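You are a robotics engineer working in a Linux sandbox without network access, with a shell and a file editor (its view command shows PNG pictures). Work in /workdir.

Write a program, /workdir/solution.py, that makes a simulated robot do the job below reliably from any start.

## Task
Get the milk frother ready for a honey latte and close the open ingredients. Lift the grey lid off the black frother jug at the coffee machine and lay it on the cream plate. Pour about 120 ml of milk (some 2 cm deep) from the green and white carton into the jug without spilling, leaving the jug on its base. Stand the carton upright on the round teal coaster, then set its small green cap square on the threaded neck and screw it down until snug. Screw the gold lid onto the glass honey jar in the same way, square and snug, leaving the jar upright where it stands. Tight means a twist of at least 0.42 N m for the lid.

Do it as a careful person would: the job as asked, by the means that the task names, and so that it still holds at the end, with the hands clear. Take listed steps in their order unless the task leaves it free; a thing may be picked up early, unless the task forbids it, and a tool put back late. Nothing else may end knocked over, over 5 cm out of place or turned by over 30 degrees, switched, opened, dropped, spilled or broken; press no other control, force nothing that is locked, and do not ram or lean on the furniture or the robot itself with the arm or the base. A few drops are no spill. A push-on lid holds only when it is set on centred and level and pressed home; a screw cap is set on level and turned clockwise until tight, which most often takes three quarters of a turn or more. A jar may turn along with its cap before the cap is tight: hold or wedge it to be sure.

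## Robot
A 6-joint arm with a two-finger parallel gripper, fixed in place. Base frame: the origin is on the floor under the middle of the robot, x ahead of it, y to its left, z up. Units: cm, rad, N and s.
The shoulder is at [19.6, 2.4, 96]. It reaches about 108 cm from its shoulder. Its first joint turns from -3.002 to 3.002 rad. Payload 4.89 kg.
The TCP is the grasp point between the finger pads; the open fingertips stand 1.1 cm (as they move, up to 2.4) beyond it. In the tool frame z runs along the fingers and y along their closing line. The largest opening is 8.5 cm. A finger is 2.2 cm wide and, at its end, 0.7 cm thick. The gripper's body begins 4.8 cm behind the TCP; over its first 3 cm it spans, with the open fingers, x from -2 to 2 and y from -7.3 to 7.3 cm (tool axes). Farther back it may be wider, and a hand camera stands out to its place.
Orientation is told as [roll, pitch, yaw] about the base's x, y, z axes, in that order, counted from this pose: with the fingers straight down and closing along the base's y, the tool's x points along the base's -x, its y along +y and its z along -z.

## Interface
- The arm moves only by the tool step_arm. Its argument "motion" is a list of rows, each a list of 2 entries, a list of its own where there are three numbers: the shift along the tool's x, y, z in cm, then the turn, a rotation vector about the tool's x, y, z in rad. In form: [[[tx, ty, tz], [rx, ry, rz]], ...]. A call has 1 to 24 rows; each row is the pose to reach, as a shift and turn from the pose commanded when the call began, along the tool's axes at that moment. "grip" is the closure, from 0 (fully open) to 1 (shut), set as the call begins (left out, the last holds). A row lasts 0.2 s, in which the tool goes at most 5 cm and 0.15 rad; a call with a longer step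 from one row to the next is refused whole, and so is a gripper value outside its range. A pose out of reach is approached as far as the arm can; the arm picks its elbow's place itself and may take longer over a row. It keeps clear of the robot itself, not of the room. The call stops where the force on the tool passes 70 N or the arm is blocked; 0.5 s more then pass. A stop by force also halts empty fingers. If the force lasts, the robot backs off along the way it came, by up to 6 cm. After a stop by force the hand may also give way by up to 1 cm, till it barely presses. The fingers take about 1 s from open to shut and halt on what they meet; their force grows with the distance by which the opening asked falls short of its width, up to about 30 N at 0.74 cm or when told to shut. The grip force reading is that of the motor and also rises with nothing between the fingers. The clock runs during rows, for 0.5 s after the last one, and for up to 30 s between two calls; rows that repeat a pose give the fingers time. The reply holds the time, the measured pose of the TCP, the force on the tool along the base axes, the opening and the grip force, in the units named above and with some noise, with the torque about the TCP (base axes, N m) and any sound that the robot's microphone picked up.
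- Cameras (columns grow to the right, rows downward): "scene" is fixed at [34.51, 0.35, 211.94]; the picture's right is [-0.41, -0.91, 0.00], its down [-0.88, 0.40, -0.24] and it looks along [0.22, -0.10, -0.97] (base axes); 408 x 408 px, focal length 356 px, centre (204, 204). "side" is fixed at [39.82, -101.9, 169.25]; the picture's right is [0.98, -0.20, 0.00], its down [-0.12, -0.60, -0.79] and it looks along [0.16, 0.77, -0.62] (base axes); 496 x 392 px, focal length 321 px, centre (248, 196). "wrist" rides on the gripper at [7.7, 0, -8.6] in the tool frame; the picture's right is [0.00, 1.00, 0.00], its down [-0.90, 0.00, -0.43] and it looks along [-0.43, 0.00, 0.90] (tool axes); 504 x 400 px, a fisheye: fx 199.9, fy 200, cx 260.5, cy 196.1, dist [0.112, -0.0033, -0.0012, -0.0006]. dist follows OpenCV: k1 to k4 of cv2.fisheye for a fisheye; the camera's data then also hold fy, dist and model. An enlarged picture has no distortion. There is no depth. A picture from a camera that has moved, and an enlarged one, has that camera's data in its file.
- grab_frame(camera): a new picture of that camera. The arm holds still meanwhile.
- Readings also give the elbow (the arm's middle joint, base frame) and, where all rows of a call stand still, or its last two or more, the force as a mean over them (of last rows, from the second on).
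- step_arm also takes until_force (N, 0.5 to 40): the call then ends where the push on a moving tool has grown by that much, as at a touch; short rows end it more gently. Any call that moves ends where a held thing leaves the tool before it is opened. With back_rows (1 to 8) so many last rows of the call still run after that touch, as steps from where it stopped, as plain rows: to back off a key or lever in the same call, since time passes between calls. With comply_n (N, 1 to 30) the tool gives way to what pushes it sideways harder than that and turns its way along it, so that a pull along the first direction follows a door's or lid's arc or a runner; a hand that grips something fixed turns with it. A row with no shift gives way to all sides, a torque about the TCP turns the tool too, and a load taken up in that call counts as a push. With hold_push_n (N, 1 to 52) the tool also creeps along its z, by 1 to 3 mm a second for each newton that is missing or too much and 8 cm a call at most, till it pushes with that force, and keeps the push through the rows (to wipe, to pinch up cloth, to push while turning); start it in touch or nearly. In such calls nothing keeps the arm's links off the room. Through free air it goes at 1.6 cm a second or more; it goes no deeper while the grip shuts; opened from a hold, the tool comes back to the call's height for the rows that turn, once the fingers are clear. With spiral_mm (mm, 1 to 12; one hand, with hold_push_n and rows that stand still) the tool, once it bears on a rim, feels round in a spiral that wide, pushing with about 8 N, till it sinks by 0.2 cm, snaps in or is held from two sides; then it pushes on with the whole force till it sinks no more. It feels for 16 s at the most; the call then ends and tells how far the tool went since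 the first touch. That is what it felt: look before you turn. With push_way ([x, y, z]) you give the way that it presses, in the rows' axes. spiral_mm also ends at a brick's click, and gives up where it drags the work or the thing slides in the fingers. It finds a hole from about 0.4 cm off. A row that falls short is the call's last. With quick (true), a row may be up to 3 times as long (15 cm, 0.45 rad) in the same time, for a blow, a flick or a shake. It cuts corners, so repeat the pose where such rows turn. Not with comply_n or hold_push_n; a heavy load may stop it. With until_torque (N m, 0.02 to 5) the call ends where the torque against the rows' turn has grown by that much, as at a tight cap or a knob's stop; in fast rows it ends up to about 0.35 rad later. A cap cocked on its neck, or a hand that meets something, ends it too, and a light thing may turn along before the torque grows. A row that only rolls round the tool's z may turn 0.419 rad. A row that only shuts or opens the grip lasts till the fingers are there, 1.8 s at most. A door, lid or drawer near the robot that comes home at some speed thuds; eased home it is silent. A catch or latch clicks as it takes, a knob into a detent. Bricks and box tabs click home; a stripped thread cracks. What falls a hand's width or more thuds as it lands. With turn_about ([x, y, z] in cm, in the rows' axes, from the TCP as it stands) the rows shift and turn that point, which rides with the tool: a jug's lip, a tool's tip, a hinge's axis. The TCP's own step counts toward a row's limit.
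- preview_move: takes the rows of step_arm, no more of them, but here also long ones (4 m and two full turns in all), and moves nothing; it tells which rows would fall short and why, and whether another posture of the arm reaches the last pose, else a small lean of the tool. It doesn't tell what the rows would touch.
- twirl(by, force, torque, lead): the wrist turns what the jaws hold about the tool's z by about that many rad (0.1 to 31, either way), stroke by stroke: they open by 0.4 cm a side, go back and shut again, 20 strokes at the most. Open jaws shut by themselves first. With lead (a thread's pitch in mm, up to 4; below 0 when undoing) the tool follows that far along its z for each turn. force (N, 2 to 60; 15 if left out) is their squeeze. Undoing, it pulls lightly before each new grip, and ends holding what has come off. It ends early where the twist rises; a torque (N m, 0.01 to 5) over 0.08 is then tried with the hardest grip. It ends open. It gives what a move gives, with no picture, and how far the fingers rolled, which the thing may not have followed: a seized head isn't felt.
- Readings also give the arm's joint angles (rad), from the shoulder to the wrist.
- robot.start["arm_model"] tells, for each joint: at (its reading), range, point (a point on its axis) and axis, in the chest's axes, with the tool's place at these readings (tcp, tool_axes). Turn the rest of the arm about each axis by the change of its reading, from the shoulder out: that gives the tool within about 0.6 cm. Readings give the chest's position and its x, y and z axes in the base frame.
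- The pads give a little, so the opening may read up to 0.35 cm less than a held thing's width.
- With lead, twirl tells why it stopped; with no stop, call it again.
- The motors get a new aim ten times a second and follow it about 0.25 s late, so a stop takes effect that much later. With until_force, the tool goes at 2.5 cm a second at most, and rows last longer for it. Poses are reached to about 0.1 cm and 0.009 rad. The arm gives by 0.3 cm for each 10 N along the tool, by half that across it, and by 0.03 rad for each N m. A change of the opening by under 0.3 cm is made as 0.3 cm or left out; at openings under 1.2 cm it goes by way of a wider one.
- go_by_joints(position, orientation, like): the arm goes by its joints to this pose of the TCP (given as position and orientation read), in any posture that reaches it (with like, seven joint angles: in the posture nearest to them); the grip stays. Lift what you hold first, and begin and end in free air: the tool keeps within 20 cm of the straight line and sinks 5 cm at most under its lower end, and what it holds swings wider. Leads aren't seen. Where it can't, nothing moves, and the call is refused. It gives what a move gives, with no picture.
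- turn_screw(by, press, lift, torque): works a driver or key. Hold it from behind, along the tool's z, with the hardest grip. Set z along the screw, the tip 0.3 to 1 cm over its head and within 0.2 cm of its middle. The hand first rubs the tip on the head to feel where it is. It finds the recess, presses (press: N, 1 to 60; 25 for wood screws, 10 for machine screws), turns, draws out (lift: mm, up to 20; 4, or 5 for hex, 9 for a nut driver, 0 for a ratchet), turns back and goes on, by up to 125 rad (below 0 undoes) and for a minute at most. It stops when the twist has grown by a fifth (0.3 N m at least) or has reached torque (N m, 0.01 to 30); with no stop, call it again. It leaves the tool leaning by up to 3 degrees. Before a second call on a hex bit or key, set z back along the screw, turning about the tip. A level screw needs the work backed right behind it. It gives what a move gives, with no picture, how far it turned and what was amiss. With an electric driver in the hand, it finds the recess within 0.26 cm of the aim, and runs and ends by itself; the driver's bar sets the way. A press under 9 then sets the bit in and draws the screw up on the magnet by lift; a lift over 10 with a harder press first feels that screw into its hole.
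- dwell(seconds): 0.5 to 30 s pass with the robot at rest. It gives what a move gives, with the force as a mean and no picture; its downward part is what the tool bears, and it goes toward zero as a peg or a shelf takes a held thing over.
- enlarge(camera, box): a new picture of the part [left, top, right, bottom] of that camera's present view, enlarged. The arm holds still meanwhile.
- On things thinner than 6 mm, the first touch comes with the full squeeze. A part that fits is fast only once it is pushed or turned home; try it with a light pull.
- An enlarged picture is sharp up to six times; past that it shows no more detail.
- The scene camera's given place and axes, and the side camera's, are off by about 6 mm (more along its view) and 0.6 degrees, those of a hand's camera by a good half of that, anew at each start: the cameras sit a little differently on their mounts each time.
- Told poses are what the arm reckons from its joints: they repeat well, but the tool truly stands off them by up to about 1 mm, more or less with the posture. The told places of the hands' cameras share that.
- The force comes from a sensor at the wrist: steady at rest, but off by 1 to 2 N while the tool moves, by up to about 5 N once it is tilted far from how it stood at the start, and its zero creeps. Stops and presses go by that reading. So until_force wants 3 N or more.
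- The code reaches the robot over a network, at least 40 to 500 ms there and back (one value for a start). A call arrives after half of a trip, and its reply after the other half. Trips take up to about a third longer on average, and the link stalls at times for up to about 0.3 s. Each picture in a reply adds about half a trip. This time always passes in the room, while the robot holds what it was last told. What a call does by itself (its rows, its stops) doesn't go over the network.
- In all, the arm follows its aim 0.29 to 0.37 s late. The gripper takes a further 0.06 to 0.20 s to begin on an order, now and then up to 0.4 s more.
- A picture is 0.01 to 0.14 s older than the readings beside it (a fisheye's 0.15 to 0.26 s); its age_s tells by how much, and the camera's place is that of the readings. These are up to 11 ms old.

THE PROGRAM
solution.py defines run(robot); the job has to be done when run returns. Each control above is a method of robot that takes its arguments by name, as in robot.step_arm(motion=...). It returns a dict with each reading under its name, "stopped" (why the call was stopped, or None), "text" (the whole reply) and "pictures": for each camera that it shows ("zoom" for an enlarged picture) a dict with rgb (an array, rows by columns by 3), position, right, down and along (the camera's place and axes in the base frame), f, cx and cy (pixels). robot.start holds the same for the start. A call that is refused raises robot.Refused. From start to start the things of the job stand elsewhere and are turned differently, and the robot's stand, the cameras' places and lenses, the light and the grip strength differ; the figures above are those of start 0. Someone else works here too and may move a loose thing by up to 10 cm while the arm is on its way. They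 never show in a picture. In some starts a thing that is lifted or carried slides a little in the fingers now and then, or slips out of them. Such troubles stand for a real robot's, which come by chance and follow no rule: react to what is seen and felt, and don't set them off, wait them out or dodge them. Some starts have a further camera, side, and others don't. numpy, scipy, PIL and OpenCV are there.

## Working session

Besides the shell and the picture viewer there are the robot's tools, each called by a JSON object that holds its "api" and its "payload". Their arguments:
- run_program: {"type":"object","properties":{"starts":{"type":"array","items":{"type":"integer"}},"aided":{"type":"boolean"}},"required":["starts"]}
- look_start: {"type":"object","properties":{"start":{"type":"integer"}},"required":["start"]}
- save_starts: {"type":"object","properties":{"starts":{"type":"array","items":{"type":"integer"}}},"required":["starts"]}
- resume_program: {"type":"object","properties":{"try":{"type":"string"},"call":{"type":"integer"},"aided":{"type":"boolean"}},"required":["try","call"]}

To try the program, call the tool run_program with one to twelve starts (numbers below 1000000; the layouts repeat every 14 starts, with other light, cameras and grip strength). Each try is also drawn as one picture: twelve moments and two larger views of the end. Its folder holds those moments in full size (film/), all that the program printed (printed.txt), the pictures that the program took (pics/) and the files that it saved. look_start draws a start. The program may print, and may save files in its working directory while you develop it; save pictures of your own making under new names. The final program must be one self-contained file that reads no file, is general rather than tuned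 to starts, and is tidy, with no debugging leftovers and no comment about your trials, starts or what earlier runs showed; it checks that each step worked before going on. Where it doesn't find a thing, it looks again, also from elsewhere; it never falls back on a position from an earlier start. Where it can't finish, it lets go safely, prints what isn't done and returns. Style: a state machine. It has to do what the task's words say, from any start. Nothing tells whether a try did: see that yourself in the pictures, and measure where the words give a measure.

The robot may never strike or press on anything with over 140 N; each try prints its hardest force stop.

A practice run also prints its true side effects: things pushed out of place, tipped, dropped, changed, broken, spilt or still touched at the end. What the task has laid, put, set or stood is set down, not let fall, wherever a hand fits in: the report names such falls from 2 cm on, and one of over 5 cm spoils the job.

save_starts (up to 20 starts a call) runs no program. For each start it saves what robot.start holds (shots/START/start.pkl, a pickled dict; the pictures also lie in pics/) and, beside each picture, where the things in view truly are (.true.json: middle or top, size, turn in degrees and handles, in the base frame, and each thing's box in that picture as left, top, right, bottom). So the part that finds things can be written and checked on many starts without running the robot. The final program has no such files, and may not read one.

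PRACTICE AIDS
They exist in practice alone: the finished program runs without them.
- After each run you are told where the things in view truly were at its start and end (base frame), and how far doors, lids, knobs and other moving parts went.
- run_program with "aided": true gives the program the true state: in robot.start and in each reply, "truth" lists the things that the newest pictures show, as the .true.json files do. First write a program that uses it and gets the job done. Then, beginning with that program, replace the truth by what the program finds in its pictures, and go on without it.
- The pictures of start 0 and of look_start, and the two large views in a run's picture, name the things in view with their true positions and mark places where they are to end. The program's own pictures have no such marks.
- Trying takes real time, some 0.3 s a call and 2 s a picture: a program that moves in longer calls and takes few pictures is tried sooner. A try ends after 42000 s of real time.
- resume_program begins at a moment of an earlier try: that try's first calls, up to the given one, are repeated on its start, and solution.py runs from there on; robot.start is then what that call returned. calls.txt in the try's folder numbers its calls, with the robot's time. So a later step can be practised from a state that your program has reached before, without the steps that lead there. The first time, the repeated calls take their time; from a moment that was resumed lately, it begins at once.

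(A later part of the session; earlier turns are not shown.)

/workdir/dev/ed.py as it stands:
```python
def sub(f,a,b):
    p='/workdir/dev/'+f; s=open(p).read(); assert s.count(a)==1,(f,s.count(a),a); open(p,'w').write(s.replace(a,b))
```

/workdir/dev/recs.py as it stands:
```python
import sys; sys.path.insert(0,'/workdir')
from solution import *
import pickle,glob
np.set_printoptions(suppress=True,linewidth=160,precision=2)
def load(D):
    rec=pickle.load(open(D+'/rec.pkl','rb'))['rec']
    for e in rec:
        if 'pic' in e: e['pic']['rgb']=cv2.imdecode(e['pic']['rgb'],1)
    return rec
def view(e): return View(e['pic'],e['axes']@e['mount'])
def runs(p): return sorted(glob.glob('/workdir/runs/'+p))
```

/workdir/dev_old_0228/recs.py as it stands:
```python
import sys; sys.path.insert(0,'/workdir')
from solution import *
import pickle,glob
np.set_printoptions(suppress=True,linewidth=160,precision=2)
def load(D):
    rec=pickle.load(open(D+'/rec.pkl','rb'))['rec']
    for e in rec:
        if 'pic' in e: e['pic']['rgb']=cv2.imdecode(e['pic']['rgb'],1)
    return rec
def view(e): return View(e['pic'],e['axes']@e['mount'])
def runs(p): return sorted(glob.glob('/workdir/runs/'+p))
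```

```bash
cd /workdir; cat dev/core.py
```

```text
"""Gets a milk frother ready, then closes the milk carton and the honey jar.

A state machine (Job) goes through the steps. Everything is found with the wrist camera, and looked
at again just before it is touched. Lengths are in cm, angles in rad, forces in N.
"""
import collections
import contextlib
import copy
import heapq
import math
from typing import Callable, NamedTuple

import cv2
import numpy as np
from scipy import ndimage
from scipy.spatial.transform import Rotation

COUNTER = 91.5                       # height of the worktop
WORKTOP = (28.0, 104.0, -78.0, 32.0)  # the part of it that is searched: x from, to, y from, to
TRAVEL = 124.0                       # TCP height that clears everything loose on the worktop
OPEN = 8.52                          # largest opening of the fingers
UP = np.array([0.0, 0.0, 1.0])
DOWNWARD = math.pi / 2               # pitch of a hand that points straight down


class Trouble(Exception):
    """A step did not work out; the state machine decides what to do about it."""


# ---------------------------------------------------------------- geometry

def turn(vector):
    return Rotation.from_rotvec(vector).as_matrix()


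def heading(azimuth):
    return np.array([math.cos(azimuth), math.sin(azimuth), 0.0])


def hand(azimuth, pitch=DOWNWARD):
    """Tool axes of a hand that faces `azimuth` and points `pitch` below the horizontal."""
    return turn([0, 0, azimuth]) @ turn([0, pitch - DOWNWARD, 0]) @ np.diag([-1.0, 1.0, -1.0])


def at(xy, z):
    return np.array([xy[0], xy[1], z], float)


def gap(a, b):
    """Distance of two places on the floor plan."""
    return math.hypot(a[0] - b[0], a[1] - b[1])


def wrap(angle, period=2 * math.pi):
    return (angle + period / 2) % period - period / 2


def tip_reach(opening):
    """How far the fingertips stand beyond the TCP: they swing on 5.7 cm links."""
    return math.sqrt(5.7 ** 2 - (opening / 2 - 0.55) ** 2) - 3.24


class Stance(NamedTuple):
    """A pose of the tool in which the fingers close along a level line."""
    position: np.ndarray
    azimuth: float
    pitch: float = DOWNWARD

    @property
    def pose(self):
        return self.position, hand(self.azimuth, self.pitch)

    def shifted(self, shift):
        return self._replace(position=self.position + shift)

    def toward(self, other, part):
        return Stance(*(mine + part * (theirs - mine) for mine, theirs in zip(self, other)))

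    def span(self, other):
        """Distance and turn to another stance."""
        return (np.linalg.norm(other.position - self.position),
                math.hypot(other.azimuth - self.azimuth, other.pitch - self.pitch))

    def line(self, other, stride=4.0, swing=0.125):
        """Poses on the way to another stance, easing in and out."""
        length, angle = self.span(other)
        count = math.ceil(max(length / stride, angle / swing)) + 2
        speed = np.minimum(np.minimum(np.arange(1, count + 1), np.arange(count, 0, -1)), 2.0)
        return [self.toward(other, part).pose for part in np.cumsum(speed) / speed.sum()]


# ---------------------------------------------------------------- the arm's shape

SHOULDER = np.array([6.0, 0.0, 96.0])
MAST = [-8.5, -16.5, 2.5, 250.0]     # the robot's own mast: x, y, radius, top
JOINT_LOW = np.array([-1.8, -1.6, 0.2, -1.1, 0.3, -2.98])
JOINT_HIGH = np.array([2.9, 1.9, 2.78, 4.7, 2.47, 2.98])
HAND_BALLS = np.array([             # x, y, z, radius in the tool frame, without the fingers
    [0, 0, -6.9, 2.2], [0, 0, -12, 4.0], [0, 0, -16, 4.0], [0, 0, -20, 4.0], [0, 0, -24.2, 5.2],
    [8.0, 0, -9.9, 2.1], [5.0, 0, -11.2, 1.2], [-4.3, 0, -10.2, 2.7]])


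def solve_arm(position, axes):
    """Joint angles and link balls (x, y, z, radius) for a tool pose, or None if out of reach."""
    wrist = position - 24.2 * axes[:, 2] - SHOULDER
    spread = math.hypot(wrist[0], wrist[1])
    if spread < 17:
        return None
    q1 = math.atan2(wrist[1], wrist[0]) - math.asin(13.4 / spread)
    out, across = heading(q1), heading(q1 + math.pi / 2)
    link = np.cross(axes[:, 2], across)
    link /= np.linalg.norm(link) + 1e-9
    hub = wrist - 10.0 * link - 12.7 * across
    ahead, above = hub @ out, hub[2]
    bend = (ahead ** 2 + above ** 2 - 42.5 ** 2 - 39.2 ** 2) / (2 * 42.5 * 39.2)
    if abs(bend) > 1:
        return None
    q3 = math.acos(bend)
    q2 = math.atan2(ahead, above) - math.atan2(39.2 * math.sin(q3), 42.5 + 39.2 * bend)
    q4 = q2 + q3 - math.atan2(-link[2], link @ out)
    q5 = math.acos(np.clip(axes[:, 2] @ across, -1, 1))
    q6 = math.atan2(-axes[:, 0] @ np.cross(axes[:, 2], link), -axes[:, 0] @ link)
    elbow = 42.5 * (math.sin(q2) * out + math.cos(q2) * UP) + 0.7 * across
    corner = wrist - 10.0 * link
    balls = [np.r_[SHOULDER + hub + (elbow - hub) * k, 5.0] for k in (0, 0.2, 0.4, 0.6, 0.8, 1)]
    balls += [np.r_[SHOULDER + p, 5.2] for p in (corner, (corner + hub) / 2, (corner + wrist) / 2)]
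    balls += [np.r_[SHOULDER + 13.1 * across + elbow * k, 6.2] for k in (0.6, 0.8, 1)]
    return np.array([q1, q2, q3, q4, q5, q6]), np.array(balls)


def outward(place):
    """The azimuth from the robot to a place."""
    return math.atan2(place[1], place[0] - SHOULDER[0])


def wrist_azimuth(place):
    """The azimuth of a hand that points down over a place, with the last joint at zero."""
    return outward(place) - math.asin(13.4 / max(gap(place, SHOULDER), 17.0))


def stance_at(position, azimuth, pitch=DOWNWARD):
    """A stance whose azimuth is counted so that the last joint stays within half a turn of zero."""
    solved = solve_arm(position, hand(azimuth, pitch))
    rough = solved[0][0] - solved[0][5] if solved else 0.0
    return Stance(position, rough + wrap(azimuth - rough), pitch)


class Obstacles:
    """Upright cylinders (x, y, radius, top) and boxes (low corner, high corner) that the arm must miss."""

    def __init__(self, posts, boxes, opening, load):
        self.posts = np.array(posts, float).reshape(-1, 4)
        self.boxes = np.array(boxes, float).reshape(-1, 2, 3)
        half = opening / 2
        fingers = [[0, side * y, z, r] for side in (-1, 1)
                   for y, z, r in ((half + 0.4, 0.4, 1.3), (half + 1.3, -2.8, 2.0), (5.3, -7.0, 2.2))]
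        self.hand = np.vstack([HAND_BALLS, fingers, np.reshape(load, (-1, 4))])
        self.load = slice(len(HAND_BALLS) + len(fingers), None)

    def distance(self, balls):
        centre, radius = balls[:, None, :3], balls[:, 3:]
        outside = np.maximum(self.boxes[:, 0] - centre, centre - self.boxes[:, 1])
        beside = np.linalg.norm(centre[..., :2] - self.posts[:, :2], axis=2) - self.posts[:, 2]
        over = centre[..., 2] - self.posts[:, 3]
        to_boxes = np.linalg.norm(np.maximum(outside, 0), axis=2)
        to_posts = np.hypot(np.maximum(beside, 0), np.maximum(over, 0))
        return float((np.hstack([to_boxes, to_posts]) - radius).min(initial=99.0))

    def room(self, poses, least=-99.0):
        """Free room round the arm along the poses; -99 if one is out of reach or has less than `least`."""
        room = 99.0
        for position, axes in poses:
            solved = solve_arm(position, axes)
            if solved is None or np.any(solved[0] < JOINT_LOW) or np.any(solved[0] > JOINT_HIGH):
                return -99.0
            links = solved[1]
            balls = np.c_[position + self.hand[:, :3] @ axes.T, self.hand[:, 3]]
            load = balls[self.load, None]
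            to_arm = np.linalg.norm(load[..., :3] - links[:, :3], axis=2) - load[..., 3] - links[:, 3]
            room = min(room, (links[:, 2] - links[:, 3]).min() - COUNTER, to_arm.min(initial=99.0),
                       self.distance(np.vstack([links, balls])))
            if room < least:
                return -99.0
        return room

    def widened(self, poses):
        """The same obstacles, with each post up to 10 cm wider where that takes no room from these poses."""
        wide = copy.deepcopy(self)
        room = min(self.room(poses), 2.8)
        for post in wide.posts:
            for extra in (4.0, 3.0, 3.0):
                post[2] += extra
                if wide.room(poses) < room - 0.01:
                    post[2] -= extra
        return wide

    def choose(self, options, ample=3.0, least=0.3):
        """The first of the options (each a list of stances) with ample room, else the roomiest."""
        best = None
        for stances in options:
            poses = [stances[0].pose] + [pose for a, b in zip(stances, stances[1:]) for pose in a.line(b, 4.0, 0.3)]
            room = self.room(poses, least)
            if room >= ample:
                return stances
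            if room > least:
                best, least = stances, room
        if best is None:
            raise Trouble("there is no room for the hand")
        return best

    def route(self, start, goal, pitch=0.0, margin=2.8):
        """The stances of a short, free way: straight, or over stops that are higher up, nearer to the robot
        and at least as steep as `pitch`. None if there is no such way."""
        needed = min(margin, max(self.room([start.pose]), 0.0), self.room([goal.pose])) - 0.3
        if needed < -0.5:
            return None
        stops = [goal]
        for base in (start, goal, start.toward(goal, 0.5)):
            inward = -heading(outward(base.position))
            for back in (0, 8, 18):
                for height in {max(base.position[2], z) for z in (0, 108, 114, 120, TRAVEL + 2, 132)}:
                    position = at(base.position + back * inward, height)
                    stops += [Stance(position, end.azimuth, max(end.pitch, pitch)) for end in (start, goal)]
        stops = [stop for stop in stops if self.room([stop.pose]) >= needed]

        def cost(a, b):
            length, angle = a.span(b)
            return length + 8 * angle + 8

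        def extend(way, here, spent):
            for index, stop in enumerate(stops):
                total = spent + cost(here, stop)
                heapq.heappush(queue, (total + (cost(stop, goal) if index else 0), total, way + (index,)))

        queue, reached = [], set()
        extend((), start, 0.0)
        while queue:
            _, spent, way = heapq.heappop(queue)
            here, before = stops[way[-1]], stops[way[-2]] if len(way) > 1 else start
            if way[-1] in reached or self.room(before.line(here, 3.0), needed) < needed:
                continue
            if way[-1] == 0:
                return [stops[index] for index in way]
            reached.add(way[-1])
            extend(way, here, spent)
        return None


def coffee_corner(jug):
    """Boxes round the drawer stand, coffee machine, wall and shelf, which stand about the jug."""
    x, y = jug[:2]
    return [[[x - 11.5, y - 6.5, COUNTER], [x + 28, y + 24, 99.5]],
            [[x - 6.0, y + 8.5, COUNTER], [x + 27, y + 24, 131.5]],
            [[x - 40, y + 22.5, 0], [x + 40, y + 60, 250]],
            [[x - 33, y + 6.3, 155], [x + 30, y + 24, 180]],
            [[x + 32, y - 150, 0], [x + 60, y + 24, 250]]]


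# ---------------------------------------------------------------- moving

GIVE = 0.045                         # how far the tool stays behind its aim for each newton that it pushes


class Arm:
    """Moves given as poses in the base frame; keeps the latest readings."""

    def __init__(self, robot):
        self.robot = robot
        self.note(robot.start)
        self.aim = self.position, self.axes      # the commanded pose, from which rows count

    def note(self, reply):
        self.reply = reply
        self.position = np.array(reply["position"], float)
        self.axes = Rotation.from_euler("xyz", reply["orientation"]).as_matrix() @ hand(0)
        self.joints = np.delete(np.array(reply["joint angles"], float), 2)
        self.opening, self.squeeze, self.clock = reply["width"], reply["grip_force"], reply["clock"]

    @property
    def stance(self):
        """The present stance, its azimuth counted through whole turns as the last joint has made them."""
        rough = self.joints[0] - self.joints[5]
        azimuth = rough + wrap(math.atan2(-self.axes[0, 1], self.axes[1, 1]) - rough)
        return Stance(self.position, azimuth, math.atan2(-self.axes[2, 2], self.axes[:, 2] @ heading(azimuth)))

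    def move(self, poses, **options):
        """One call of step_arm, a pose a row; tells why it stopped early, if it did."""
        position, axes = self.aim
        rows = [[(axes.T @ (goal - position)).tolist(), Rotation.from_matrix(axes.T @ turned).as_rotvec().tolist()]
                for goal, turned in poses]
        self.note(self.robot.step_arm(motion=rows, **options))
        stopped = self.reply["stopped"]
        position, axes = poses[-1]
        shift, lean = self.position - position, Rotation.from_matrix(self.axes @ axes.T).as_rotvec()
        on_course = not stopped and np.linalg.norm(shift) < 0.25 and np.linalg.norm(lean) < 0.025
        trust = 0.25 if on_course else 1.0
        self.aim = position + trust * shift, turn(trust * lean) @ axes
        if "hold_push_n" in options and not stopped:
            self.aim = self.position + GIVE * options["hold_push_n"] * self.axes[:, 2], self.aim[1]
        return stopped

    def follow(self, poses):
        """Go through the poses, one a row; a stop on the way is trouble."""
        while poses:
            count = len(poses) if len(poses) <= 22 else min(22, len(poses) - 4)
            stopped = self.move(poses[:count])
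            if stopped:
                raise Trouble("the arm was " + stopped)
            poses = poses[count:]

    def go(self, *stances, stride=4.0):
        """Go in straight lines through the stances."""
        poses = [pose for a, b in zip((self.stance,) + stances, stances) for pose in a.line(b, stride)]
        self.follow(poses + poses[-1:])
        length, angle = self.stance.span(stances[-1])
        if length > 1.0 or angle > 0.06:
            raise Trouble("the arm fell short of its aim")

    def shift(self, shift, stride=1.5):
        """A short, straight move that may end early."""
        poses = self.stance.line(self.stance.shifted(shift), stride)
        self.move(poses + poses[-1:])

    def feel(self, shift, force, stride=0.25):
        """Creep along a shift until something pushes back; tells whether it did."""
        count = min(24, max(2, math.ceil(np.linalg.norm(shift) / stride)))
        position, axes = self.aim
        return bool(self.move([(position + shift * (k + 1) / count, axes) for k in range(count)], until_force=force))

    def twist(self, count, step, **options):
        """Rows that each roll the tool clockwise by `step`."""
        position, axes = self.aim
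        return self.move([(position, axes @ turn([0, 0, step * (k + 1)])) for k in range(count)], **options)

    def rest(self, count=2, **options):
        self.twist(count, 0.0, **options)

    def relax(self):
        """End a push, staying in place."""
        self.move([(self.position, self.axes)] * 2)

    def grip(self, opening):
        self.rest(grip=min(1.0, max(0.0, 1 - opening / OPEN)))

    def weight(self):
        """Downward force on the tool at rest."""
        self.rest()
        return -self.reply["mean force"][2]

    def weigh(self):
        """The same as a mean after moves up and down, since the sensor's error changes with each move."""
        weights = []
        for shift in (1.0, -1.0, 1.0, -1.0):
            self.shift(shift * UP)
            weights.append(self.weight())
        return np.mean(weights)
```

```bash
cd /workdir/dev; cat t36.py; cat t28.py; cat t27.py; cat debug.py; cat weighcheck.py
```

```text
from recs import *
from scipy.optimize import least_squares
P=[]
for D in sum((runs(p) for p in sys.argv[1:]),[]):
    rec=pickle.load(open(D+'/rec.pkl','rb'))['rec']; ev=[]; lv=[]; back=None
    for e in rec:
        r=e['reply']
        if e['state']=='pour' and 'position' in r and back is None:
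            ax=Rotation.from_euler('xyz',r['orientation']).as_matrix()@hand(0); tilt=math.atan2(-ax[2,1],ax[1,1])
            if e['by'][1]=='meter': ev.append(('tip',r['clock'],tilt,len(e['args']['motion']))); V=e['snap']['in_carton']
            elif e['by'][1]=='weight': ev.append(('w',r['clock'],-r['mean force'][2]/MILK_WEIGHT))
            elif ev:
                m=np.array(e['args']['motion']); pause=int(np.argmax(np.abs(m).reshape(len(m),-1).max(1)>1e-6))
                back=r['clock']-0.5-0.2*(len(m)-pause); prev=ev[-1][1]; lag=back-0.2*pause-prev
        if 'pic' in e and e['by'][1]=='check_milk' and len(lv)<2:
            p=dict(e['pic']); p['rgb']=cv2.imdecode(p['rgb'],1); lv.append(milk_in_jug(View(p,e['axes']@e['mount']),e['places']['jug']))
    if ev: P.append(dict(name=D[-2:],ev=ev,back=back,level=np.mean(lv),V=V,lag=lag))
pickle.dump(P,open('pours.pkl','wb'))
def sim(p,V,k,head,n=1.5):
    t0=p['ev'][0][1]-head; ts=np.arange(t0,p['back']+0.4,0.02); v=V; out=[]
    tips=[(e[1]-head,retained(e[2])) for e in p['ev'] if e[0]=='tip']
    for t in ts:
        kept=[kk for tt,kk in tips if tt<=t+1e-9][-1]; v-=0.02*k*100**(1.5-n)*max(v-kept,0)**n; out.append(v)
    return ts,np.array(out)
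def res(x,n,show=False):
    k,head=x[:2]; R=[]
    for p,dv in zip(P,x[2:]):
        V=p['V']+dv; ts,v=sim(p,V,k,head,n); seg=[]; segs=[]
        for e in p['ev']:
            if e[0]=='tip': seg=[]; segs.append(seg)
            else: seg.append(e[2]-np.interp(e[1]-0.7,ts,v))
        r=np.hstack([np.array(s)-np.mean(s) for s in segs if s]); R+=list(r/3)+[dv/40,(V-v[-1]-p['level'])/5]
        if show: print(p['name'],'V%.0f dv %.0f'%(p['V'],dv),'poured %.0f level %.0f'%(V-v[-1],p['level']),'lag %.2f hold %.1f'%(p['lag'],p['back']-p['ev'][0][1]),r)
    return np.array(R)
for n in (1.5,1.0,2.0):
    f=least_squares(res,[0.015,0.5]+[0]*len(P),args=(n,),x_scale=[.003,.2]+[20]*len(P),diff_step=None,jac='3-point') if False else None
    best=None
    from scipy.optimize import minimize
    def jac(x,n):
        h=np.array([5e-4,0.04]+[2.]*len(P)); return np.array([(res(x+np.eye(len(x))[i]*h,n)-res(x-np.eye(len(x))[i]*h,n))/(2*h[i]) for i in range(len(x))]).T
    f=least_squares(res,[0.015,0.5]+[0]*len(P),jac,args=(n,),x_scale=[.003,.2]+[20]*len(P),max_nfev=12)
    print('n',n,'k %.4f head %.2f cost %.1f'%(f.x[0],f.x[1],2*f.cost),'sd',np.sqrt(np.diag(np.linalg.inv(f.jac.T@f.jac)))[:2]*[100,1]); res(f.x,n,True)
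# pour summary + measured levels
import sys; sys.path.insert(0,'/workdir/dev'); sys.path.insert(0,'/workdir')
from recs import *
for D in runs(sys.argv[1]):
    rec=pickle.load(open(D+'/rec.pkl','rb'))['rec']; print(D.split('/')[-1])
    for e in rec:
        r=e['reply']; s=e['snap']; h=s['hold']
        if e['state']=='pour' and 'position' in r:
            t=e['truth']['milk carton']
            print('  ',e['n'],e['by'][1:3],len(e['args'].get('motion',[])),'t%.1f'%r['clock'],'W%.2f'%-r.get('mean force',r['wrist_force'])[2],'tilt',t['tilt'],'g%.0f'%r['grip_force'],'drop %.1f lean %.2f'%(h['drop'],h['lean']),'V%.0f jug%.0f'%(s['in_carton'],s['in_jug']),(r['stopped'] or '')[:60],r.get('sound',''))
        if 'pic' in e and e['by'][1]=='check_milk':
            p=dict(e['pic']); p['rgb']=cv2.imdecode(p['rgb'],1); v=View(p,e['axes']@e['mount'])
            print('   LEVEL',e['n'],'%.0f'%milk_in_jug(v,e['places']['jug']))
import pickle,glob,sys,numpy as np
for D in sorted(glob.glob('/workdir/runs/'+sys.argv[1])):
    try: rec=pickle.load(open(D+'/rec.pkl','rb'))['rec']
    except Exception: continue
    for st,k,v in (('screw_cap','cap','milk carton'),('screw_gold_lid','gold','preserve jar')):
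        o=[]; y0=None
        for e in rec:
            if (e['state']==st or k=='gold' and e['state']=='tighten_gold_lid') and e['by'][1] in('twist','feel','relax','grip') and k in e['truth']:
                r=e['reply']; c,t=e['truth'][k],e['truth'][v]; rel=t['yaw']-c['yaw']
                if y0 is None: y0=rel; v0=t['yaw']
                if e['by'][1]=='twist' and e['by'][2]!='set_on' and np.any(np.array(e['args']['motion'])): o.append('%d:F%.0f T%.2f r%d v%d%s'%(e['n'],r['wrist_force'][2],r['torque'][2],(rel-y0)%360,(v0-t['yaw']+180)%360-180,'*' if r['stopped'] else ''))
                if e['by'][2]=='set_on' and e['by'][1]=='feel': o.append('set(%.2f)'%np.hypot(*(np.array(c['centre'])-t['centre'])[:2]))
        if o: print(D[-2:],k,' '.join(o),'end r%d v%d'%((rel-y0)%360,(v0-t['yaw']+180)%360-180))


# ======== dev only
import pickle, traceback, inspect, time
def snapshot(job):
    snap=copy.deepcopy({a:b for a,b in job.__dict__.items() if a not in('arm','eyes','hold') and not callable(b)}); snap['mount']=job.eyes.mount.copy()
    h=job.hold; snap['held']=job.held
    snap['hold']=h and dict(name=h.name,opening=h.opening,grasp=tuple(h.grasp),origin=h.origin.copy(),drop=h.drop,lean=h.lean,n=h.view.picture.get('n'),shift=h.view.shift,part=h.view.part)
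    return snap
class Spy:
    def __init__(s, robot):
        s._r=robot; s.start=robot.start; s.Refused=robot.Refused; s.truth={}; s.rec=[]; s.state='-'; s.n=0; s.job=None; s._t(robot.start)
    def _t(s,d):
        for t in d.get('truth',[]):
            n=t['name']
            if n=='lid': n='gold' if max(t['size'])>4 else 'cap'
            s.truth[n]=t
    def __getattr__(s,name):
        f=getattr(s._r,name)
        def call(**k):
            snap=snapshot(s.job)
            d=f(**k); s.n+=1; s._t(d)
            fr=inspect.currentframe().f_back; by=[]
            while fr and len(by)<6: by.append(fr.f_code.co_name); fr=fr.f_back
            by=by[:1]+[b for b in by[1:] if b not in('zoom','follow','rest')]+['-']*3
            if by[1]=='twist' and by[2] in('grip','weight'): del by[1]
            e=dict(n=s.n,snap=snap,state=s.state,call=name,by=by,args=k,reply={a:b for a,b in d.items() if a not in('truth','pictures')},truth={n:s.truth[n] for n in TN.values() if n in s.truth})
            if name in('grab_frame','enlarge'):
                pic=list(d['pictures'].values())[0]; pic['n']=s.n
                p=dict(pic); p['rgb']=cv2.imencode('.png',p['rgb'])[1]; e['pic']=p; a=s.job.arm; e['tcp']=a.position; e['axes']=a.axes; e['mount']=s.job.eyes.mount.copy(); e['places']={a:b.copy() for a,b in s.job.places.items()}
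            s.rec.append(e); return d
        return call
TN={'carton':'milk carton','jar':'preserve jar','gold lid':'gold','cap':'cap','plate':'side plate','coaster':'coaster','jug lid':'frother lid','jug':'frother jug'}
LOG=[]
def log(*a): LOG.append(' '.join(str(x) for x in a))
def spy_on(job,spy):
    import functools
    def wrapst(n):
        f=getattr(job,n)
        @functools.wraps(f)
        def g():
            spy.state=n; t=time.process_time()
            try: return f()
            except Exception as e:
                log('  !!',n,repr(e),'@',[(x.name,x.lineno) for x in traceback.extract_tb(e.__traceback__)][1:4]); raise
            finally:
                err=' '.join('%s %.2f'%(k,gap(p,spy.truth[TN[k]]['centre'])) for k,p in job.places.items() if TN[k] in spy.truth and k!=job.held and gap(p,spy.truth[TN[k]]['centre'])>0.5)
                log(n,'call',spy.n,'t %.0f'%job.arm.clock,'cpu %.1f'%(time.process_time()-t),err)
        setattr(job,n,g)
    for n in STATES: wrapst(n)
STATES='find_things calibrate_camera take_jug_lid lay_jug_lid check_jug_lid take_carton pour stand_carton check_carton check_milk take_cap screw_cap take_gold_lid screw_gold_lid tighten_gold_lid recover give_up withdraw'.split()
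def run(robot):
    spy=Spy(robot); job=Job(spy); spy.job=job; spy_on(job,spy)
    try: job.run()
    except Exception as e: log(traceback.format_exc()); print('CRASH',repr(e))
    save(job,spy)
def save(job,spy):
    print('S %.0f carton %.0f t %.0f'%(job.strength or 0,job.in_carton or 0,job.arm.clock))
    open('log.txt','w').write('\n'.join(LOG)+'\n'); pickle.dump(dict(rec=spy.rec),open('rec.pkl','wb'))
_track=Job.track_carton
def track_and_weigh(self):
    ok=_track(self); st=self.arm.robot.state; self.__dict__.setdefault('seq',[]).append(st)
    if ok and self.seq[-2:]==['pour','pour'] and self.seq[-3:]!=['pour']*3: self.w0=(self.arm.weigh()+self.arm.weigh())/2; ok=_track(self)
    if self.seq[-4:]==['pour']*3+['stand_carton']: print('WEIGHED %.0f metered %.0f'%((self.w0-(self.arm.weigh()+self.arm.weigh())/2)/MILK_WEIGHT,self.in_jug))
    return ok
Job.track_carton=track_and_weigh
```

```bash
cd /workdir/dev; python t28.py '027_start*' 2>&1 | grep -v "'shift'" | head -220; nproc; free -g
```

```text
027_start59
   70 ['go', 'travel'] 17 t127.1 W10.00 tilt 0 g20 drop 0.0 lean 0.00 V710 jug0  
   73 ['weight', 'weigh'] 2 t130.6 W9.97 tilt 0 g20 drop 0.0 lean 0.00 V710 jug0  
   75 ['weight', 'weigh'] 2 t133.6 W9.49 tilt 0 g20 drop 0.0 lean 0.00 V710 jug0  
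   77 ['weight', 'weigh'] 2 t136.5 W10.05 tilt 0 g20 drop 0.0 lean 0.00 V710 jug0  
   79 ['weight', 'weigh'] 2 t139.4 W9.34 tilt 0 g20 drop 0.0 lean 0.00 V710 jug0  
   81 ['weight', 'weigh'] 2 t142.4 W10.23 tilt 0 g20 drop 0.0 lean 0.00 V710 jug0  
   83 ['weight', 'weigh'] 2 t145.4 W9.34 tilt 0 g20 drop 0.0 lean 0.00 V710 jug0  
   85 ['weight', 'weigh'] 2 t148.3 W10.28 tilt 0 g20 drop 0.0 lean 0.00 V710 jug0  
   87 ['weight', 'weigh'] 2 t151.2 W9.81 tilt 1 g19 drop 0.0 lean 0.00 V710 jug0  
   89 ['pour', 'g'] 15 t155.8 W10.90 tilt 75 g21 drop 0.0 lean 0.00 V710 jug0  
   91 ['meter', 'pour'] 2 t157.7 W11.90 tilt 84 g21 drop 0.0 lean 0.00 V710 jug0  
   92 ['weight', 'meter'] 2 t159.0 W11.53 tilt 84 g20 drop 0.0 lean 0.00 V710 jug0  
   93 ['weight', 'meter'] 2 t160.2 W11.25 tilt 84 g21 drop 0.0 lean 0.00 V710 jug0  
   94 ['weight', 'meter'] 2 t161.5 W11.12 tilt 84 g21 drop 0.0 lean 0.00 V710 jug0  
   95 ['weight', 'meter'] 2 t162.8 W11.02 tilt 84 g21 drop 0.0 lean 0.00 V710 jug0  
   96 ['weight', 'meter'] 2 t164.1 W10.90 tilt 84 g21 drop 0.0 lean 0.00 V710 jug0  
   97 ['meter', 'pour'] 1 t165.2 W11.40 tilt 85 g21 drop 0.0 lean 0.00 V710 jug0  
   98 ['pour', 'g'] 21 t170.3 W7.70 tilt 1 g20 drop 0.0 lean 0.00 V710 jug120  
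   LEVEL 133 111
   LEVEL 138 115
027_start60
   69 ['go', 'travel'] 7 t119.4 W8.20 tilt 0 g20 drop -0.1 lean 0.00 V745 jug0  
   72 ['weight', 'weigh'] 2 t122.8 W8.12 tilt 0 g20 drop 0.0 lean -0.01 V745 jug0  
   74 ['weight', 'weigh'] 2 t125.6 W8.53 tilt 0 g20 drop 0.0 lean -0.01 V745 jug0  
   76 ['weight', 'weigh'] 2 t128.4 W7.98 tilt 0 g20 drop 0.0 lean -0.01 V745 jug0  
   78 ['weight', 'weigh'] 2 t131.2 W7.64 tilt 0 g20 drop 0.0 lean -0.01 V745 jug0  
   80 ['weight', 'weigh'] 2 t134.0 W8.49 tilt 0 g20 drop 0.0 lean -0.01 V745 jug0  
   82 ['weight', 'weigh'] 2 t136.8 W7.86 tilt 0 g20 drop 0.0 lean -0.01 V745 jug0  
   84 ['weight', 'weigh'] 2 t139.6 W8.04 tilt 0 g20 drop 0.0 lean -0.01 V745 jug0  
   86 ['weight', 'weigh'] 2 t142.4 W7.66 tilt 0 g20 drop 0.0 lean -0.01 V745 jug0  
   88 ['pour', 'g'] 15 t146.8 W8.80 tilt 73 g21 drop 0.0 lean -0.01 V745 jug0  
   90 ['meter', 'pour'] 2 t148.5 W9.00 tilt 83 g21 drop 0.1 lean -0.01 V745 jug0  
   91 ['weight', 'meter'] 2 t149.7 W8.74 tilt 83 g21 drop 0.1 lean -0.01 V745 jug0  
   92 ['weight', 'meter'] 2 t150.9 W8.45 tilt 83 g21 drop 0.1 lean -0.01 V745 jug0  
   93 ['weight', 'meter'] 2 t152.1 W8.24 tilt 83 g22 drop 0.1 lean -0.01 V745 jug0  
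   94 ['weight', 'meter'] 2 t153.3 W8.10 tilt 83 g22 drop 0.1 lean -0.01 V745 jug0  
   95 ['pour', 'g'] 20 t158.2 W6.50 tilt 0 g21 drop 0.1 lean -0.01 V745 jug120  
   LEVEL 129 121
   LEVEL 134 128
027_start61
   70 ['go', 'travel'] 17 t129.7 W6.80 tilt 0 g20 drop -0.1 lean 0.00 V688 jug0  
   73 ['weight', 'weigh'] 2 t133.4 W8.09 tilt 0 g19 drop -0.1 lean 0.00 V688 jug0  
   75 ['weight', 'weigh'] 2 t136.4 W6.72 tilt 0 g20 drop -0.1 lean 0.00 V688 jug0  
   77 ['weight', 'weigh'] 2 t139.4 W7.79 tilt 0 g20 drop -0.1 lean 0.00 V688 jug0  
   79 ['weight', 'weigh'] 2 t142.5 W6.44 tilt 0 g20 drop -0.1 lean 0.00 V688 jug0  
   81 ['weight', 'weigh'] 2 t145.6 W7.28 tilt 0 g20 drop -0.1 lean 0.00 V688 jug0  
   83 ['weight', 'weigh'] 2 t148.6 W7.08 tilt 0 g19 drop -0.1 lean 0.00 V688 jug0  
   85 ['weight', 'weigh'] 2 t151.7 W7.50 tilt 1 g20 drop -0.1 lean 0.00 V688 jug0  
   87 ['weight', 'weigh'] 2 t154.7 W7.13 tilt 1 g20 drop -0.1 lean 0.00 V688 jug0  
   89 ['pour', 'g'] 15 t159.5 W7.40 tilt 76 g20 drop -0.1 lean 0.00 V688 jug0  
   91 ['meter', 'pour'] 2 t161.4 W7.00 tilt 84 g20 drop 0.1 lean 0.00 V688 jug0  
   92 ['weight', 'meter'] 2 t162.7 W6.88 tilt 84 g20 drop 0.1 lean 0.00 V688 jug0  
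   93 ['weight', 'meter'] 2 t164.1 W6.70 tilt 84 g20 drop 0.1 lean 0.00 V688 jug0  
   94 ['weight', 'meter'] 2 t165.4 W6.56 tilt 84 g21 drop 0.1 lean 0.00 V688 jug0  
   95 ['weight', 'meter'] 2 t166.7 W6.47 tilt 84 g20 drop 0.1 lean 0.00 V688 jug0  
   96 ['meter', 'pour'] 1 t168.8 W6.40 tilt 86 g20 drop 0.1 lean 0.00 V688 jug0  
   97 ['weight', 'meter'] 2 t171.1 W6.37 tilt 86 g20 drop 0.1 lean 0.00 V688 jug0  
   98 ['pour', 'g'] 17 t175.4 W7.40 tilt 0 g19 drop 0.1 lean 0.00 V688 jug121  
   LEVEL 134 120
   LEVEL 139 121
027_start62
   69 ['go', 'travel'] 14 t136.1 W6.30 tilt 0 g19 drop 0.0 lean 0.00 V768 jug0  
   72 ['weight', 'weigh'] 2 t140.0 W6.84 tilt 0 g19 drop 0.0 lean 0.00 V768 jug0  
   74 ['weight', 'weigh'] 2 t143.1 W6.06 tilt 0 g19 drop 0.0 lean 0.00 V768 jug0  
   76 ['weight', 'weigh'] 2 t146.2 W6.61 tilt 0 g19 drop 0.0 lean 0.00 V768 jug0  
   78 ['weight', 'weigh'] 2 t149.4 W6.32 tilt 0 g19 drop 0.0 lean 0.00 V768 jug0  
   80 ['weight', 'weigh'] 2 t152.5 W6.70 tilt 0 g19 drop 0.0 lean 0.00 V768 jug0  
   82 ['weight', 'weigh'] 2 t155.6 W5.80 tilt 0 g19 drop 0.0 lean 0.00 V768 jug0  
   84 ['weight', 'weigh'] 2 t158.8 W6.25 tilt 0 g19 drop 0.0 lean 0.00 V768 jug0  
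   86 ['weight', 'weigh'] 2 t161.9 W5.71 tilt 0 g19 drop 0.0 lean 0.00 V768 jug0  
   88 ['pour', 'g'] 14 t166.5 W5.40 tilt 70 g20 drop 0.0 lean 0.00 V768 jug0  
   90 ['meter', 'pour'] 2 t168.8 W5.50 tilt 81 g20 drop 0.4 lean 0.00 V768 jug0  
   91 ['weight', 'meter'] 2 t170.2 W5.18 tilt 81 g20 drop 0.4 lean 0.00 V768 jug0  
   92 ['weight', 'meter'] 2 t171.6 W4.98 tilt 81 g20 drop 0.4 lean 0.00 V768 jug0  
   93 ['weight', 'meter'] 2 t172.9 W4.84 tilt 81 g20 drop 0.4 lean 0.00 V768 jug0  
   94 ['weight', 'meter'] 2 t174.3 W4.72 tilt 81 g20 drop 0.4 lean 0.00 V768 jug0  
   95 ['weight', 'meter'] 2 t175.7 W4.66 tilt 81 g19 drop 0.4 lean 0.00 V768 jug0  
   96 ['meter', 'pour'] 1 t176.9 W5.00 tilt 82 g20 drop 0.4 lean 0.00 V768 jug0  
   97 ['weight', 'meter'] 2 t178.2 W4.78 tilt 82 g20 drop 0.4 lean 0.00 V768 jug0  
   98 ['pour', 'g'] 17 t182.6 W5.20 tilt 0 g19 drop 0.4 lean 0.00 V768 jug120  
   LEVEL 132 103
   LEVEL 137 103
027_start63
   72 ['go', 'travel'] 17 t124.0 W3.10 tilt 0 g26 drop 0.1 lean 0.00 V620 jug0  
   75 ['weight', 'weigh'] 2 t127.2 W3.44 tilt 0 g27 drop 0.0 lean 0.00 V620 jug0  
   77 ['weight', 'weigh'] 2 t130.0 W2.92 tilt 0 g26 drop 0.0 lean 0.00 V620 jug0  
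   79 ['weight', 'weigh'] 2 t132.8 W3.45 tilt 0 g27 drop 0.0 lean 0.00 V620 jug0  
   81 ['weight', 'weigh'] 2 t135.6 W3.01 tilt 0 g26 drop 0.0 lean 0.00 V620 jug0  
   83 ['weight', 'weigh'] 2 t138.4 W3.20 tilt 0 g26 drop 0.0 lean 0.00 V620 jug0  
   85 ['weight', 'weigh'] 2 t141.3 W2.72 tilt 0 g26 drop 0.0 lean 0.00 V620 jug0  
   87 ['weight', 'weigh'] 2 t144.1 W3.33 tilt 0 g26 drop 0.0 lean 0.00 V620 jug0  
   89 ['weight', 'weigh'] 2 t146.9 W2.65 tilt 1 g27 drop 0.0 lean 0.00 V620 jug0  
   91 ['pour', 'g'] 16 t151.4 W3.70 tilt 79 g27 drop 0.0 lean 0.00 V620 jug0  
   93 ['meter', 'pour'] 2 t153.1 W3.80 tilt 86 g27 drop 0.1 lean 0.00 V620 jug0  
   94 ['weight', 'meter'] 2 t154.3 W3.71 tilt 86 g27 drop 0.1 lean 0.00 V620 jug0  
   95 ['weight', 'meter'] 2 t155.5 W3.52 tilt 86 g26 drop 0.1 lean 0.00 V620 jug0  
   96 ['weight', 'meter'] 2 t156.7 W3.44 tilt 86 g26 drop 0.1 lean 0.00 V620 jug0  
   97 ['weight', 'meter'] 2 t157.9 W3.33 tilt 86 g27 drop 0.1 lean 0.00 V620 jug0  
   98 ['weight', 'meter'] 2 t159.1 W3.29 tilt 86 g27 drop 0.1 lean 0.00 V620 jug0  
   99 ['meter', 'pour'] 1 t160.1 W3.00 tilt 89 g27 drop 0.1 lean 0.00 V620 jug0  
   100 ['weight', 'meter'] 2 t161.4 W2.82 tilt 88 g26 drop 0.1 lean 0.00 V620 jug0  
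   101 ['weight', 'meter'] 2 t162.6 W2.66 tilt 89 g27 drop 0.1 lean 0.00 V620 jug0  
   102 ['pour', 'g'] 19 t167.2 W2.40 tilt 0 g26 drop 0.1 lean 0.00 V620 jug119  
   LEVEL 137 129
   LEVEL 142 128
027_start64
   70 ['go', 'travel'] 20 t117.5 W6.90 tilt 0 g19 drop 0.0 lean 0.00 V746 jug0  
   73 ['weight', 'weigh'] 2 t120.8 W7.19 tilt 0 g19 drop 0.0 lean 0.00 V746 jug0  
   75 ['weight', 'weigh'] 2 t123.6 W6.79 tilt 0 g19 drop 0.0 lean 0.00 V746 jug0  
   77 ['weight', 'weigh'] 2 t126.4 W6.79 tilt 0 g20 drop 0.0 lean 0.00 V746 jug0  
   79 ['weight', 'weigh'] 2 t129.2 W5.60 tilt 0 g20 drop 0.0 lean 0.00 V746 jug0  
   81 ['weight', 'weigh'] 2 t132.0 W6.53 tilt 1 g19 drop 0.0 lean 0.00 V746 jug0  
   83 ['weight', 'weigh'] 2 t134.8 W7.08 tilt 1 g19 drop 0.0 lean 0.00 V746 jug0  
   85 ['weight', 'weigh'] 2 t137.5 W6.89 tilt 0 g20 drop 0.0 lean 0.00 V746 jug0  
   87 ['weight', 'weigh'] 2 t140.3 W6.09 tilt 0 g19 drop 0.0 lean 0.00 V746 jug0  
   89 ['pour', 'g'] 15 t144.7 W7.00 tilt 73 g20 drop 0.0 lean 0.00 V746 jug0  
   91 ['meter', 'pour'] 2 t146.5 W7.20 tilt 83 g20 drop 0.0 lean 0.00 V746 jug0  
   92 ['weight', 'meter'] 2 t147.7 W6.83 tilt 83 g21 drop 0.0 lean 0.00 V746 jug0  
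   93 ['weight', 'meter'] 2 t148.9 W6.72 tilt 83 g20 drop 0.0 lean 0.00 V746 jug0  
   94 ['weight', 'meter'] 2 t150.1 W6.64 tilt 83 g20 drop 0.0 lean 0.00 V746 jug0  
   95 ['weight', 'meter'] 2 t151.2 W6.58 tilt 83 g20 drop 0.0 lean 0.00 V746 jug0  
   96 ['meter', 'pour'] 1 t152.2 W6.70 tilt 85 g20 drop 0.0 lean 0.00 V746 jug0  
   97 ['weight', 'meter'] 2 t153.4 W6.66 tilt 85 g20 drop 0.0 lean 0.00 V746 jug0  
   98 ['weight', 'meter'] 2 t154.6 W6.53 tilt 85 g20 drop 0.0 lean 0.00 V746 jug0  
   99 ['weight', 'meter'] 2 t155.8 W6.42 tilt 85 g20 drop 0.0 lean 0.00 V746 jug0  
   100 ['pour', 'g'] 20 t160.6 W6.20 tilt 1 g19 drop 0.0 lean 0.00 V746 jug121  
   LEVEL 135 105
   LEVEL 140 100
027_start65
   69 ['go', 'travel'] 15 t118.1 W8.80 tilt 0 g18 drop 0.0 lean 0.00 V723 jug0  
   72 ['weight', 'weigh'] 2 t121.2 W9.44 tilt 0 g18 drop 0.4 lean 0.00 V723 jug0  
   74 ['weight', 'weigh'] 2 t124.0 W9.03 tilt 0 g19 drop 0.4 lean 0.00 V723 jug0  
   76 ['weight', 'weigh'] 2 t126.8 W9.31 tilt 0 g18 drop 0.4 lean 0.00 V723 jug0  
   78 ['weight', 'weigh'] 2 t129.6 W8.79 tilt 0 g18 drop 0.4 lean 0.00 V723 jug0  
   80 ['weight', 'weigh'] 2 t132.3 W8.78 tilt 0 g18 drop 0.4 lean 0.00 V723 jug0  
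   82 ['weight', 'weigh'] 2 t135.1 W8.89 tilt 0 g18 drop 0.4 lean 0.00 V723 jug0  
   84 ['weight', 'weigh'] 2 t137.8 W9.00 tilt 0 g18 drop 0.4 lean 0.00 V723 jug0  
   86 ['weight', 'weigh'] 2 t140.7 W8.84 tilt 0 g18 drop 0.4 lean 0.00 V723 jug0  
   88 ['pour', 'g'] 15 t145.1 W10.10 tilt 75 g19 drop 0.4 lean 0.00 V723 jug0  
   90 ['meter', 'pour'] 2 t146.7 W10.20 tilt 83 g19 drop 0.4 lean 0.00 V723 jug0  
   91 ['weight', 'meter'] 2 t147.9 W10.27 tilt 83 g20 drop 0.4 lean 0.00 V723 jug0  
   92 ['weight', 'meter'] 2 t149.1 W9.98 tilt 83 g19 drop 0.4 lean 0.00 V723 jug0  
   93 ['weight', 'meter'] 2 t150.2 W9.79 tilt 83 g19 drop 0.4 lean 0.00 V723 jug0  
   94 ['weight', 'meter'] 2 t151.4 W9.69 tilt 83 g19 drop 0.4 lean 0.00 V723 jug0  
   95 ['weight', 'meter'] 2 t152.6 W9.58 tilt 83 g19 drop 0.4 lean 0.00 V723 jug0  
   96 ['pour', 'g'] 21 t157.6 W8.50 tilt 0 g19 drop 0.4 lean 0.00 V723 jug120  
   LEVEL 130 105
   LEVEL 135 102
027_start66
   70 ['go', 'travel'] 13 t131.1 W7.50 tilt 0 g24 drop 0.0 lean 0.00 V709 jug0  
   73 ['weight', 'weigh'] 2 t134.7 W7.83 tilt 0 g24 drop 0.0 lean 0.00 V709 jug0  
   75 ['weight', 'weigh'] 2 t137.7 W7.42 tilt 0 g24 drop 0.0 lean 0.00 V709 jug0  
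   77 ['weight', 'weigh'] 2 t140.7 W7.96 tilt 0 g24 drop 0.0 lean 0.00 V709 jug0  
   79 ['weight', 'weigh'] 2 t143.6 W7.40 tilt 0 g24 drop 0.0 lean 0.00 V709 jug0  
   81 ['weight', 'weigh'] 2 t146.6 W8.05 tilt 0 g24 drop 0.0 lean 0.00 V709 jug0  
   83 ['weight', 'weigh'] 2 t149.6 W7.32 tilt 0 g24 drop 0.0 lean 0.00 V709 jug0  
   85 ['weight', 'weigh'] 2 t152.5 W7.86 tilt 0 g24 drop 0.0 lean 0.00 V709 jug0  
   87 ['weight', 'weigh'] 2 t155.5 W7.15 tilt 0 g24 drop 0.0 lean 0.00 V709 jug0  
   89 ['pour', 'g'] 15 t160.2 W7.90 tilt 76 g24 drop 0.0 lean 0.00 V709 jug0  
   91 ['meter', 'pour'] 2 t162.3 W7.90 tilt 83 g24 drop 0.0 lean 0.00 V709 jug0  
   92 ['weight', 'meter'] 2 t163.6 W7.66 tilt 83 g24 drop 0.0 lean 0.00 V709 jug0  
   93 ['weight', 'meter'] 2 t164.8 W7.50 tilt 83 g24 drop 0.0 lean 0.00 V709 jug0  
   94 ['weight', 'meter'] 2 t166.1 W7.39 tilt 83 g24 drop 0.0 lean 0.00 V709 jug0  
   95 ['weight', 'meter'] 2 t167.4 W7.26 tilt 83 g24 drop 0.0 lean 0.00 V709 jug0  
   96 ['weight', 'meter'] 2 t168.7 W7.19 tilt 83 g25 drop 0.0 lean 0.00 V709 jug0  
   97 ['meter', 'pour'] 1 t169.8 W6.90 tilt 86 g24 drop 0.0 lean 0.00 V709 jug0  
   98 ['weight', 'meter'] 2 t171.1 W6.76 tilt 86 g25 drop 0.0 lean 0.00 V709 jug0  
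   99 ['pour', 'g'] 22 t176.5 W6.00 tilt 0 g24 drop 0.0 lean 0.00 V709 jug120  
   LEVEL 133 129
   LEVEL 138 128
2
               total        used        free      shared  buff/cache   available
Mem:               3           0           3           0           0           3
Swap:              0           0           0
```

```bash
cd /workdir/dev; python - <<'E'
from ed import sub
sub('t36.py',"elif e['by'][1]=='weight':","elif e['by'][1]=='weight' and e['by'][2]=='meter':")
E
python t36.py '025_start*' '027_start*' 2>&1 | cut -c1-170; grep -h WEIGHED ../runs/027_start*/printed.txt
```

```text
n 1.5 k 0.0194 head 0.69 cost 31.4 sd [0.24 0.07]
53 V602 dv -20 poured 131 level 132 lag 0.10 hold 7.6 [ 0.17 -0.77 -0.24 -0.93  0.76  1.01]
54 V657 dv 16 poured 143 level 145 lag 0.50 hold 5.8 [-0.96 -1.34  1.95  0.35]
55 V707 dv -6 poured 137 level 141 lag 0.20 hold 7.9 [-3.75  0.46  3.04  0.77 -2.33  1.81]
56 V648 dv 13 poured 136 level 136 lag 0.40 hold 4.8 [ 0.98 -1.    0.02]
57 V810 dv 12 poured 142 level 144 lag 0.40 hold 5.5 [-0.52 -2.49  3.01]
58 V808 dv 9 poured 130 level 127 lag 0.30 hold 4.2 [ 2.53 -0.7  -1.83]
59 V710 dv -9 poured 115 level 113 lag 0.40 hold 8.7 [ 3.34 -3.56 -0.25  1.7  -1.23]
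60 V745 dv 28 poured 124 level 125 lag 0.40 hold 5.8 [ 0.18  0.14 -0.55  0.24]
61 V688 dv -26 poured 119 level 120 lag 0.40 hold 10.1 [-2.14  0.54  0.21  1.39  0.  ]
62 V768 dv -33 poured 106 level 103 lag 0.50 hold 10.1 [ 1.31  0.81 -0.22 -1.85 -0.06  0.  ]
63 V620 dv -30 poured 127 level 129 lag 0.30 hold 10.0 [-0.31 -2.96  1.15 -0.55  2.67  0.08 -0.08]
64 V746 dv -68 poured 105 level 102 lag 0.30 hold 10.2 [ 2.02  0.15 -0.71 -1.45 -3.22  0.8   2.42]
65 V723 dv 3 poured 109 level 103 lag 0.30 hold 7.0 [ 5.06 -0.08 -3.22 -0.3  -1.46]
66 V709 dv -18 poured 130 level 129 lag 0.50 hold 10.3 [-0.04  0.13  2.02 -1.27 -0.84  0.  ]
n 1.0 k 0.0230 head 0.85 cost 43.5 sd [0.21 0.08]
53 V602 dv -40 poured 131 level 132 lag 0.10 hold 7.6 [ 1.11 -1.82 -1.26 -1.23  1.17  2.03]
54 V657 dv -2 poured 142 level 145 lag 0.50 hold 5.8 [-0.74 -2.68  1.75  1.67]
55 V707 dv -26 poured 136 level 141 lag 0.20 hold 7.9 [-3.12 -0.86  1.98  0.62 -1.67  3.05]
56 V648 dv -2 poured 137 level 136 lag 0.40 hold 4.8 [ 1.22 -1.93  0.71]
57 V810 dv -5 poured 143 level 144 lag 0.40 hold 5.5 [-0.09 -3.39  3.48]
58 V808 dv -4 poured 130 level 127 lag 0.30 hold 4.2 [ 3.18 -1.64 -1.54]
59 V710 dv -29 poured 116 level 113 lag 0.40 hold 8.7 [ 3.77 -3.87 -0.44  1.74 -1.2 ]
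60 V745 dv 10 poured 124 level 125 lag 0.40 hold 5.8 [ 0.67 -0.76 -0.86  0.95]
61 V688 dv -46 poured 119 level 120 lag 0.40 hold 10.1 [-1.73  0.4   0.1   1.23  0.  ]
62 V768 dv -52 poured 107 level 103 lag 0.50 hold 10.1 [ 1.58  0.8  -0.15 -1.83 -0.4   0.  ]
63 V620 dv -50 poured 128 level 129 lag 0.30 hold 10.0 [ 0.18 -2.87  1.15 -0.68  2.22  0.22 -0.22]
64 V746 dv -87 poured 106 level 102 lag 0.30 hold 10.2 [ 2.39  0.39 -0.79 -2.   -3.06  0.68  2.38]
65 V723 dv -16 poured 109 level 103 lag 0.30 hold 7.0 [ 5.42 -0.66 -3.58 -0.18 -0.99]
66 V709 dv -37 poured 131 level 129 lag 0.50 hold 10.3 [ 0.33  0.21  2.08 -1.34 -1.27  0.  ]
n 2.0 k 0.0149 head 0.57 cost 30.2 sd [0.22 0.07]
53 V602 dv -4 poured 131 level 132 lag 0.10 hold 7.6 [-0.6   0.16  0.56 -0.71  0.41  0.18]
54 V657 dv 32 poured 144 level 145 lag 0.50 hold 5.8 [-0.89 -0.31  1.95 -0.75]
55 V707 dv 10 poured 137 level 141 lag 0.20 hold 7.9 [-4.21  1.58  3.85  0.85 -2.86  0.79]
56 V648 dv 28 poured 136 level 136 lag 0.40 hold 4.8 [ 0.98 -0.34 -0.64]
57 V810 dv 27 poured 142 level 144 lag 0.40 hold 5.5 [-0.67 -1.84  2.51]
58 V808 dv 23 poured 129 level 127 lag 0.30 hold 4.2 [ 2.12  0.02 -2.15]
59 V710 dv 9 poured 115 level 113 lag 0.40 hold 8.7 [ 2.91 -3.23 -0.    1.71 -1.4 ]
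60 V745 dv 44 poured 124 level 125 lag 0.40 hold 5.8 [-0.16  0.86 -0.35 -0.35]
61 V688 dv -8 poured 118 level 120 lag 0.40 hold 10.1 [-2.55  0.72  0.37  1.46  0.  ]
62 V768 dv -15 poured 105 level 103 lag 0.50 hold 10.1 [ 0.98  0.95 -0.11 -1.82 -0.01  0.  ]
63 V620 dv -12 poured 126 level 129 lag 0.30 hold 10.0 [-0.7  -2.89  1.26 -0.46  2.78 -0.11  0.11]
64 V746 dv -50 poured 104 level 102 lag 0.30 hold 10.2 [ 1.86  0.09 -0.67 -1.28 -3.59  0.96  2.63]
65 V723 dv 20 poured 109 level 103 lag 0.30 hold 7.0 [ 4.7   0.43 -2.89 -0.37 -1.87]
66 V709 dv -0 poured 129 level 129 lag 0.50 hold 10.3 [-0.35  0.22  2.11 -1.22 -0.76  0.  ]
WEIGHED 109 metered 120
WEIGHED 127 metered 120
WEIGHED 153 metered 121
WEIGHED 111 metered 120
WEIGHED 125 metered 119
WEIGHED 84 metered 121
WEIGHED 86 metered 120
WEIGHED 122 metered 120
```

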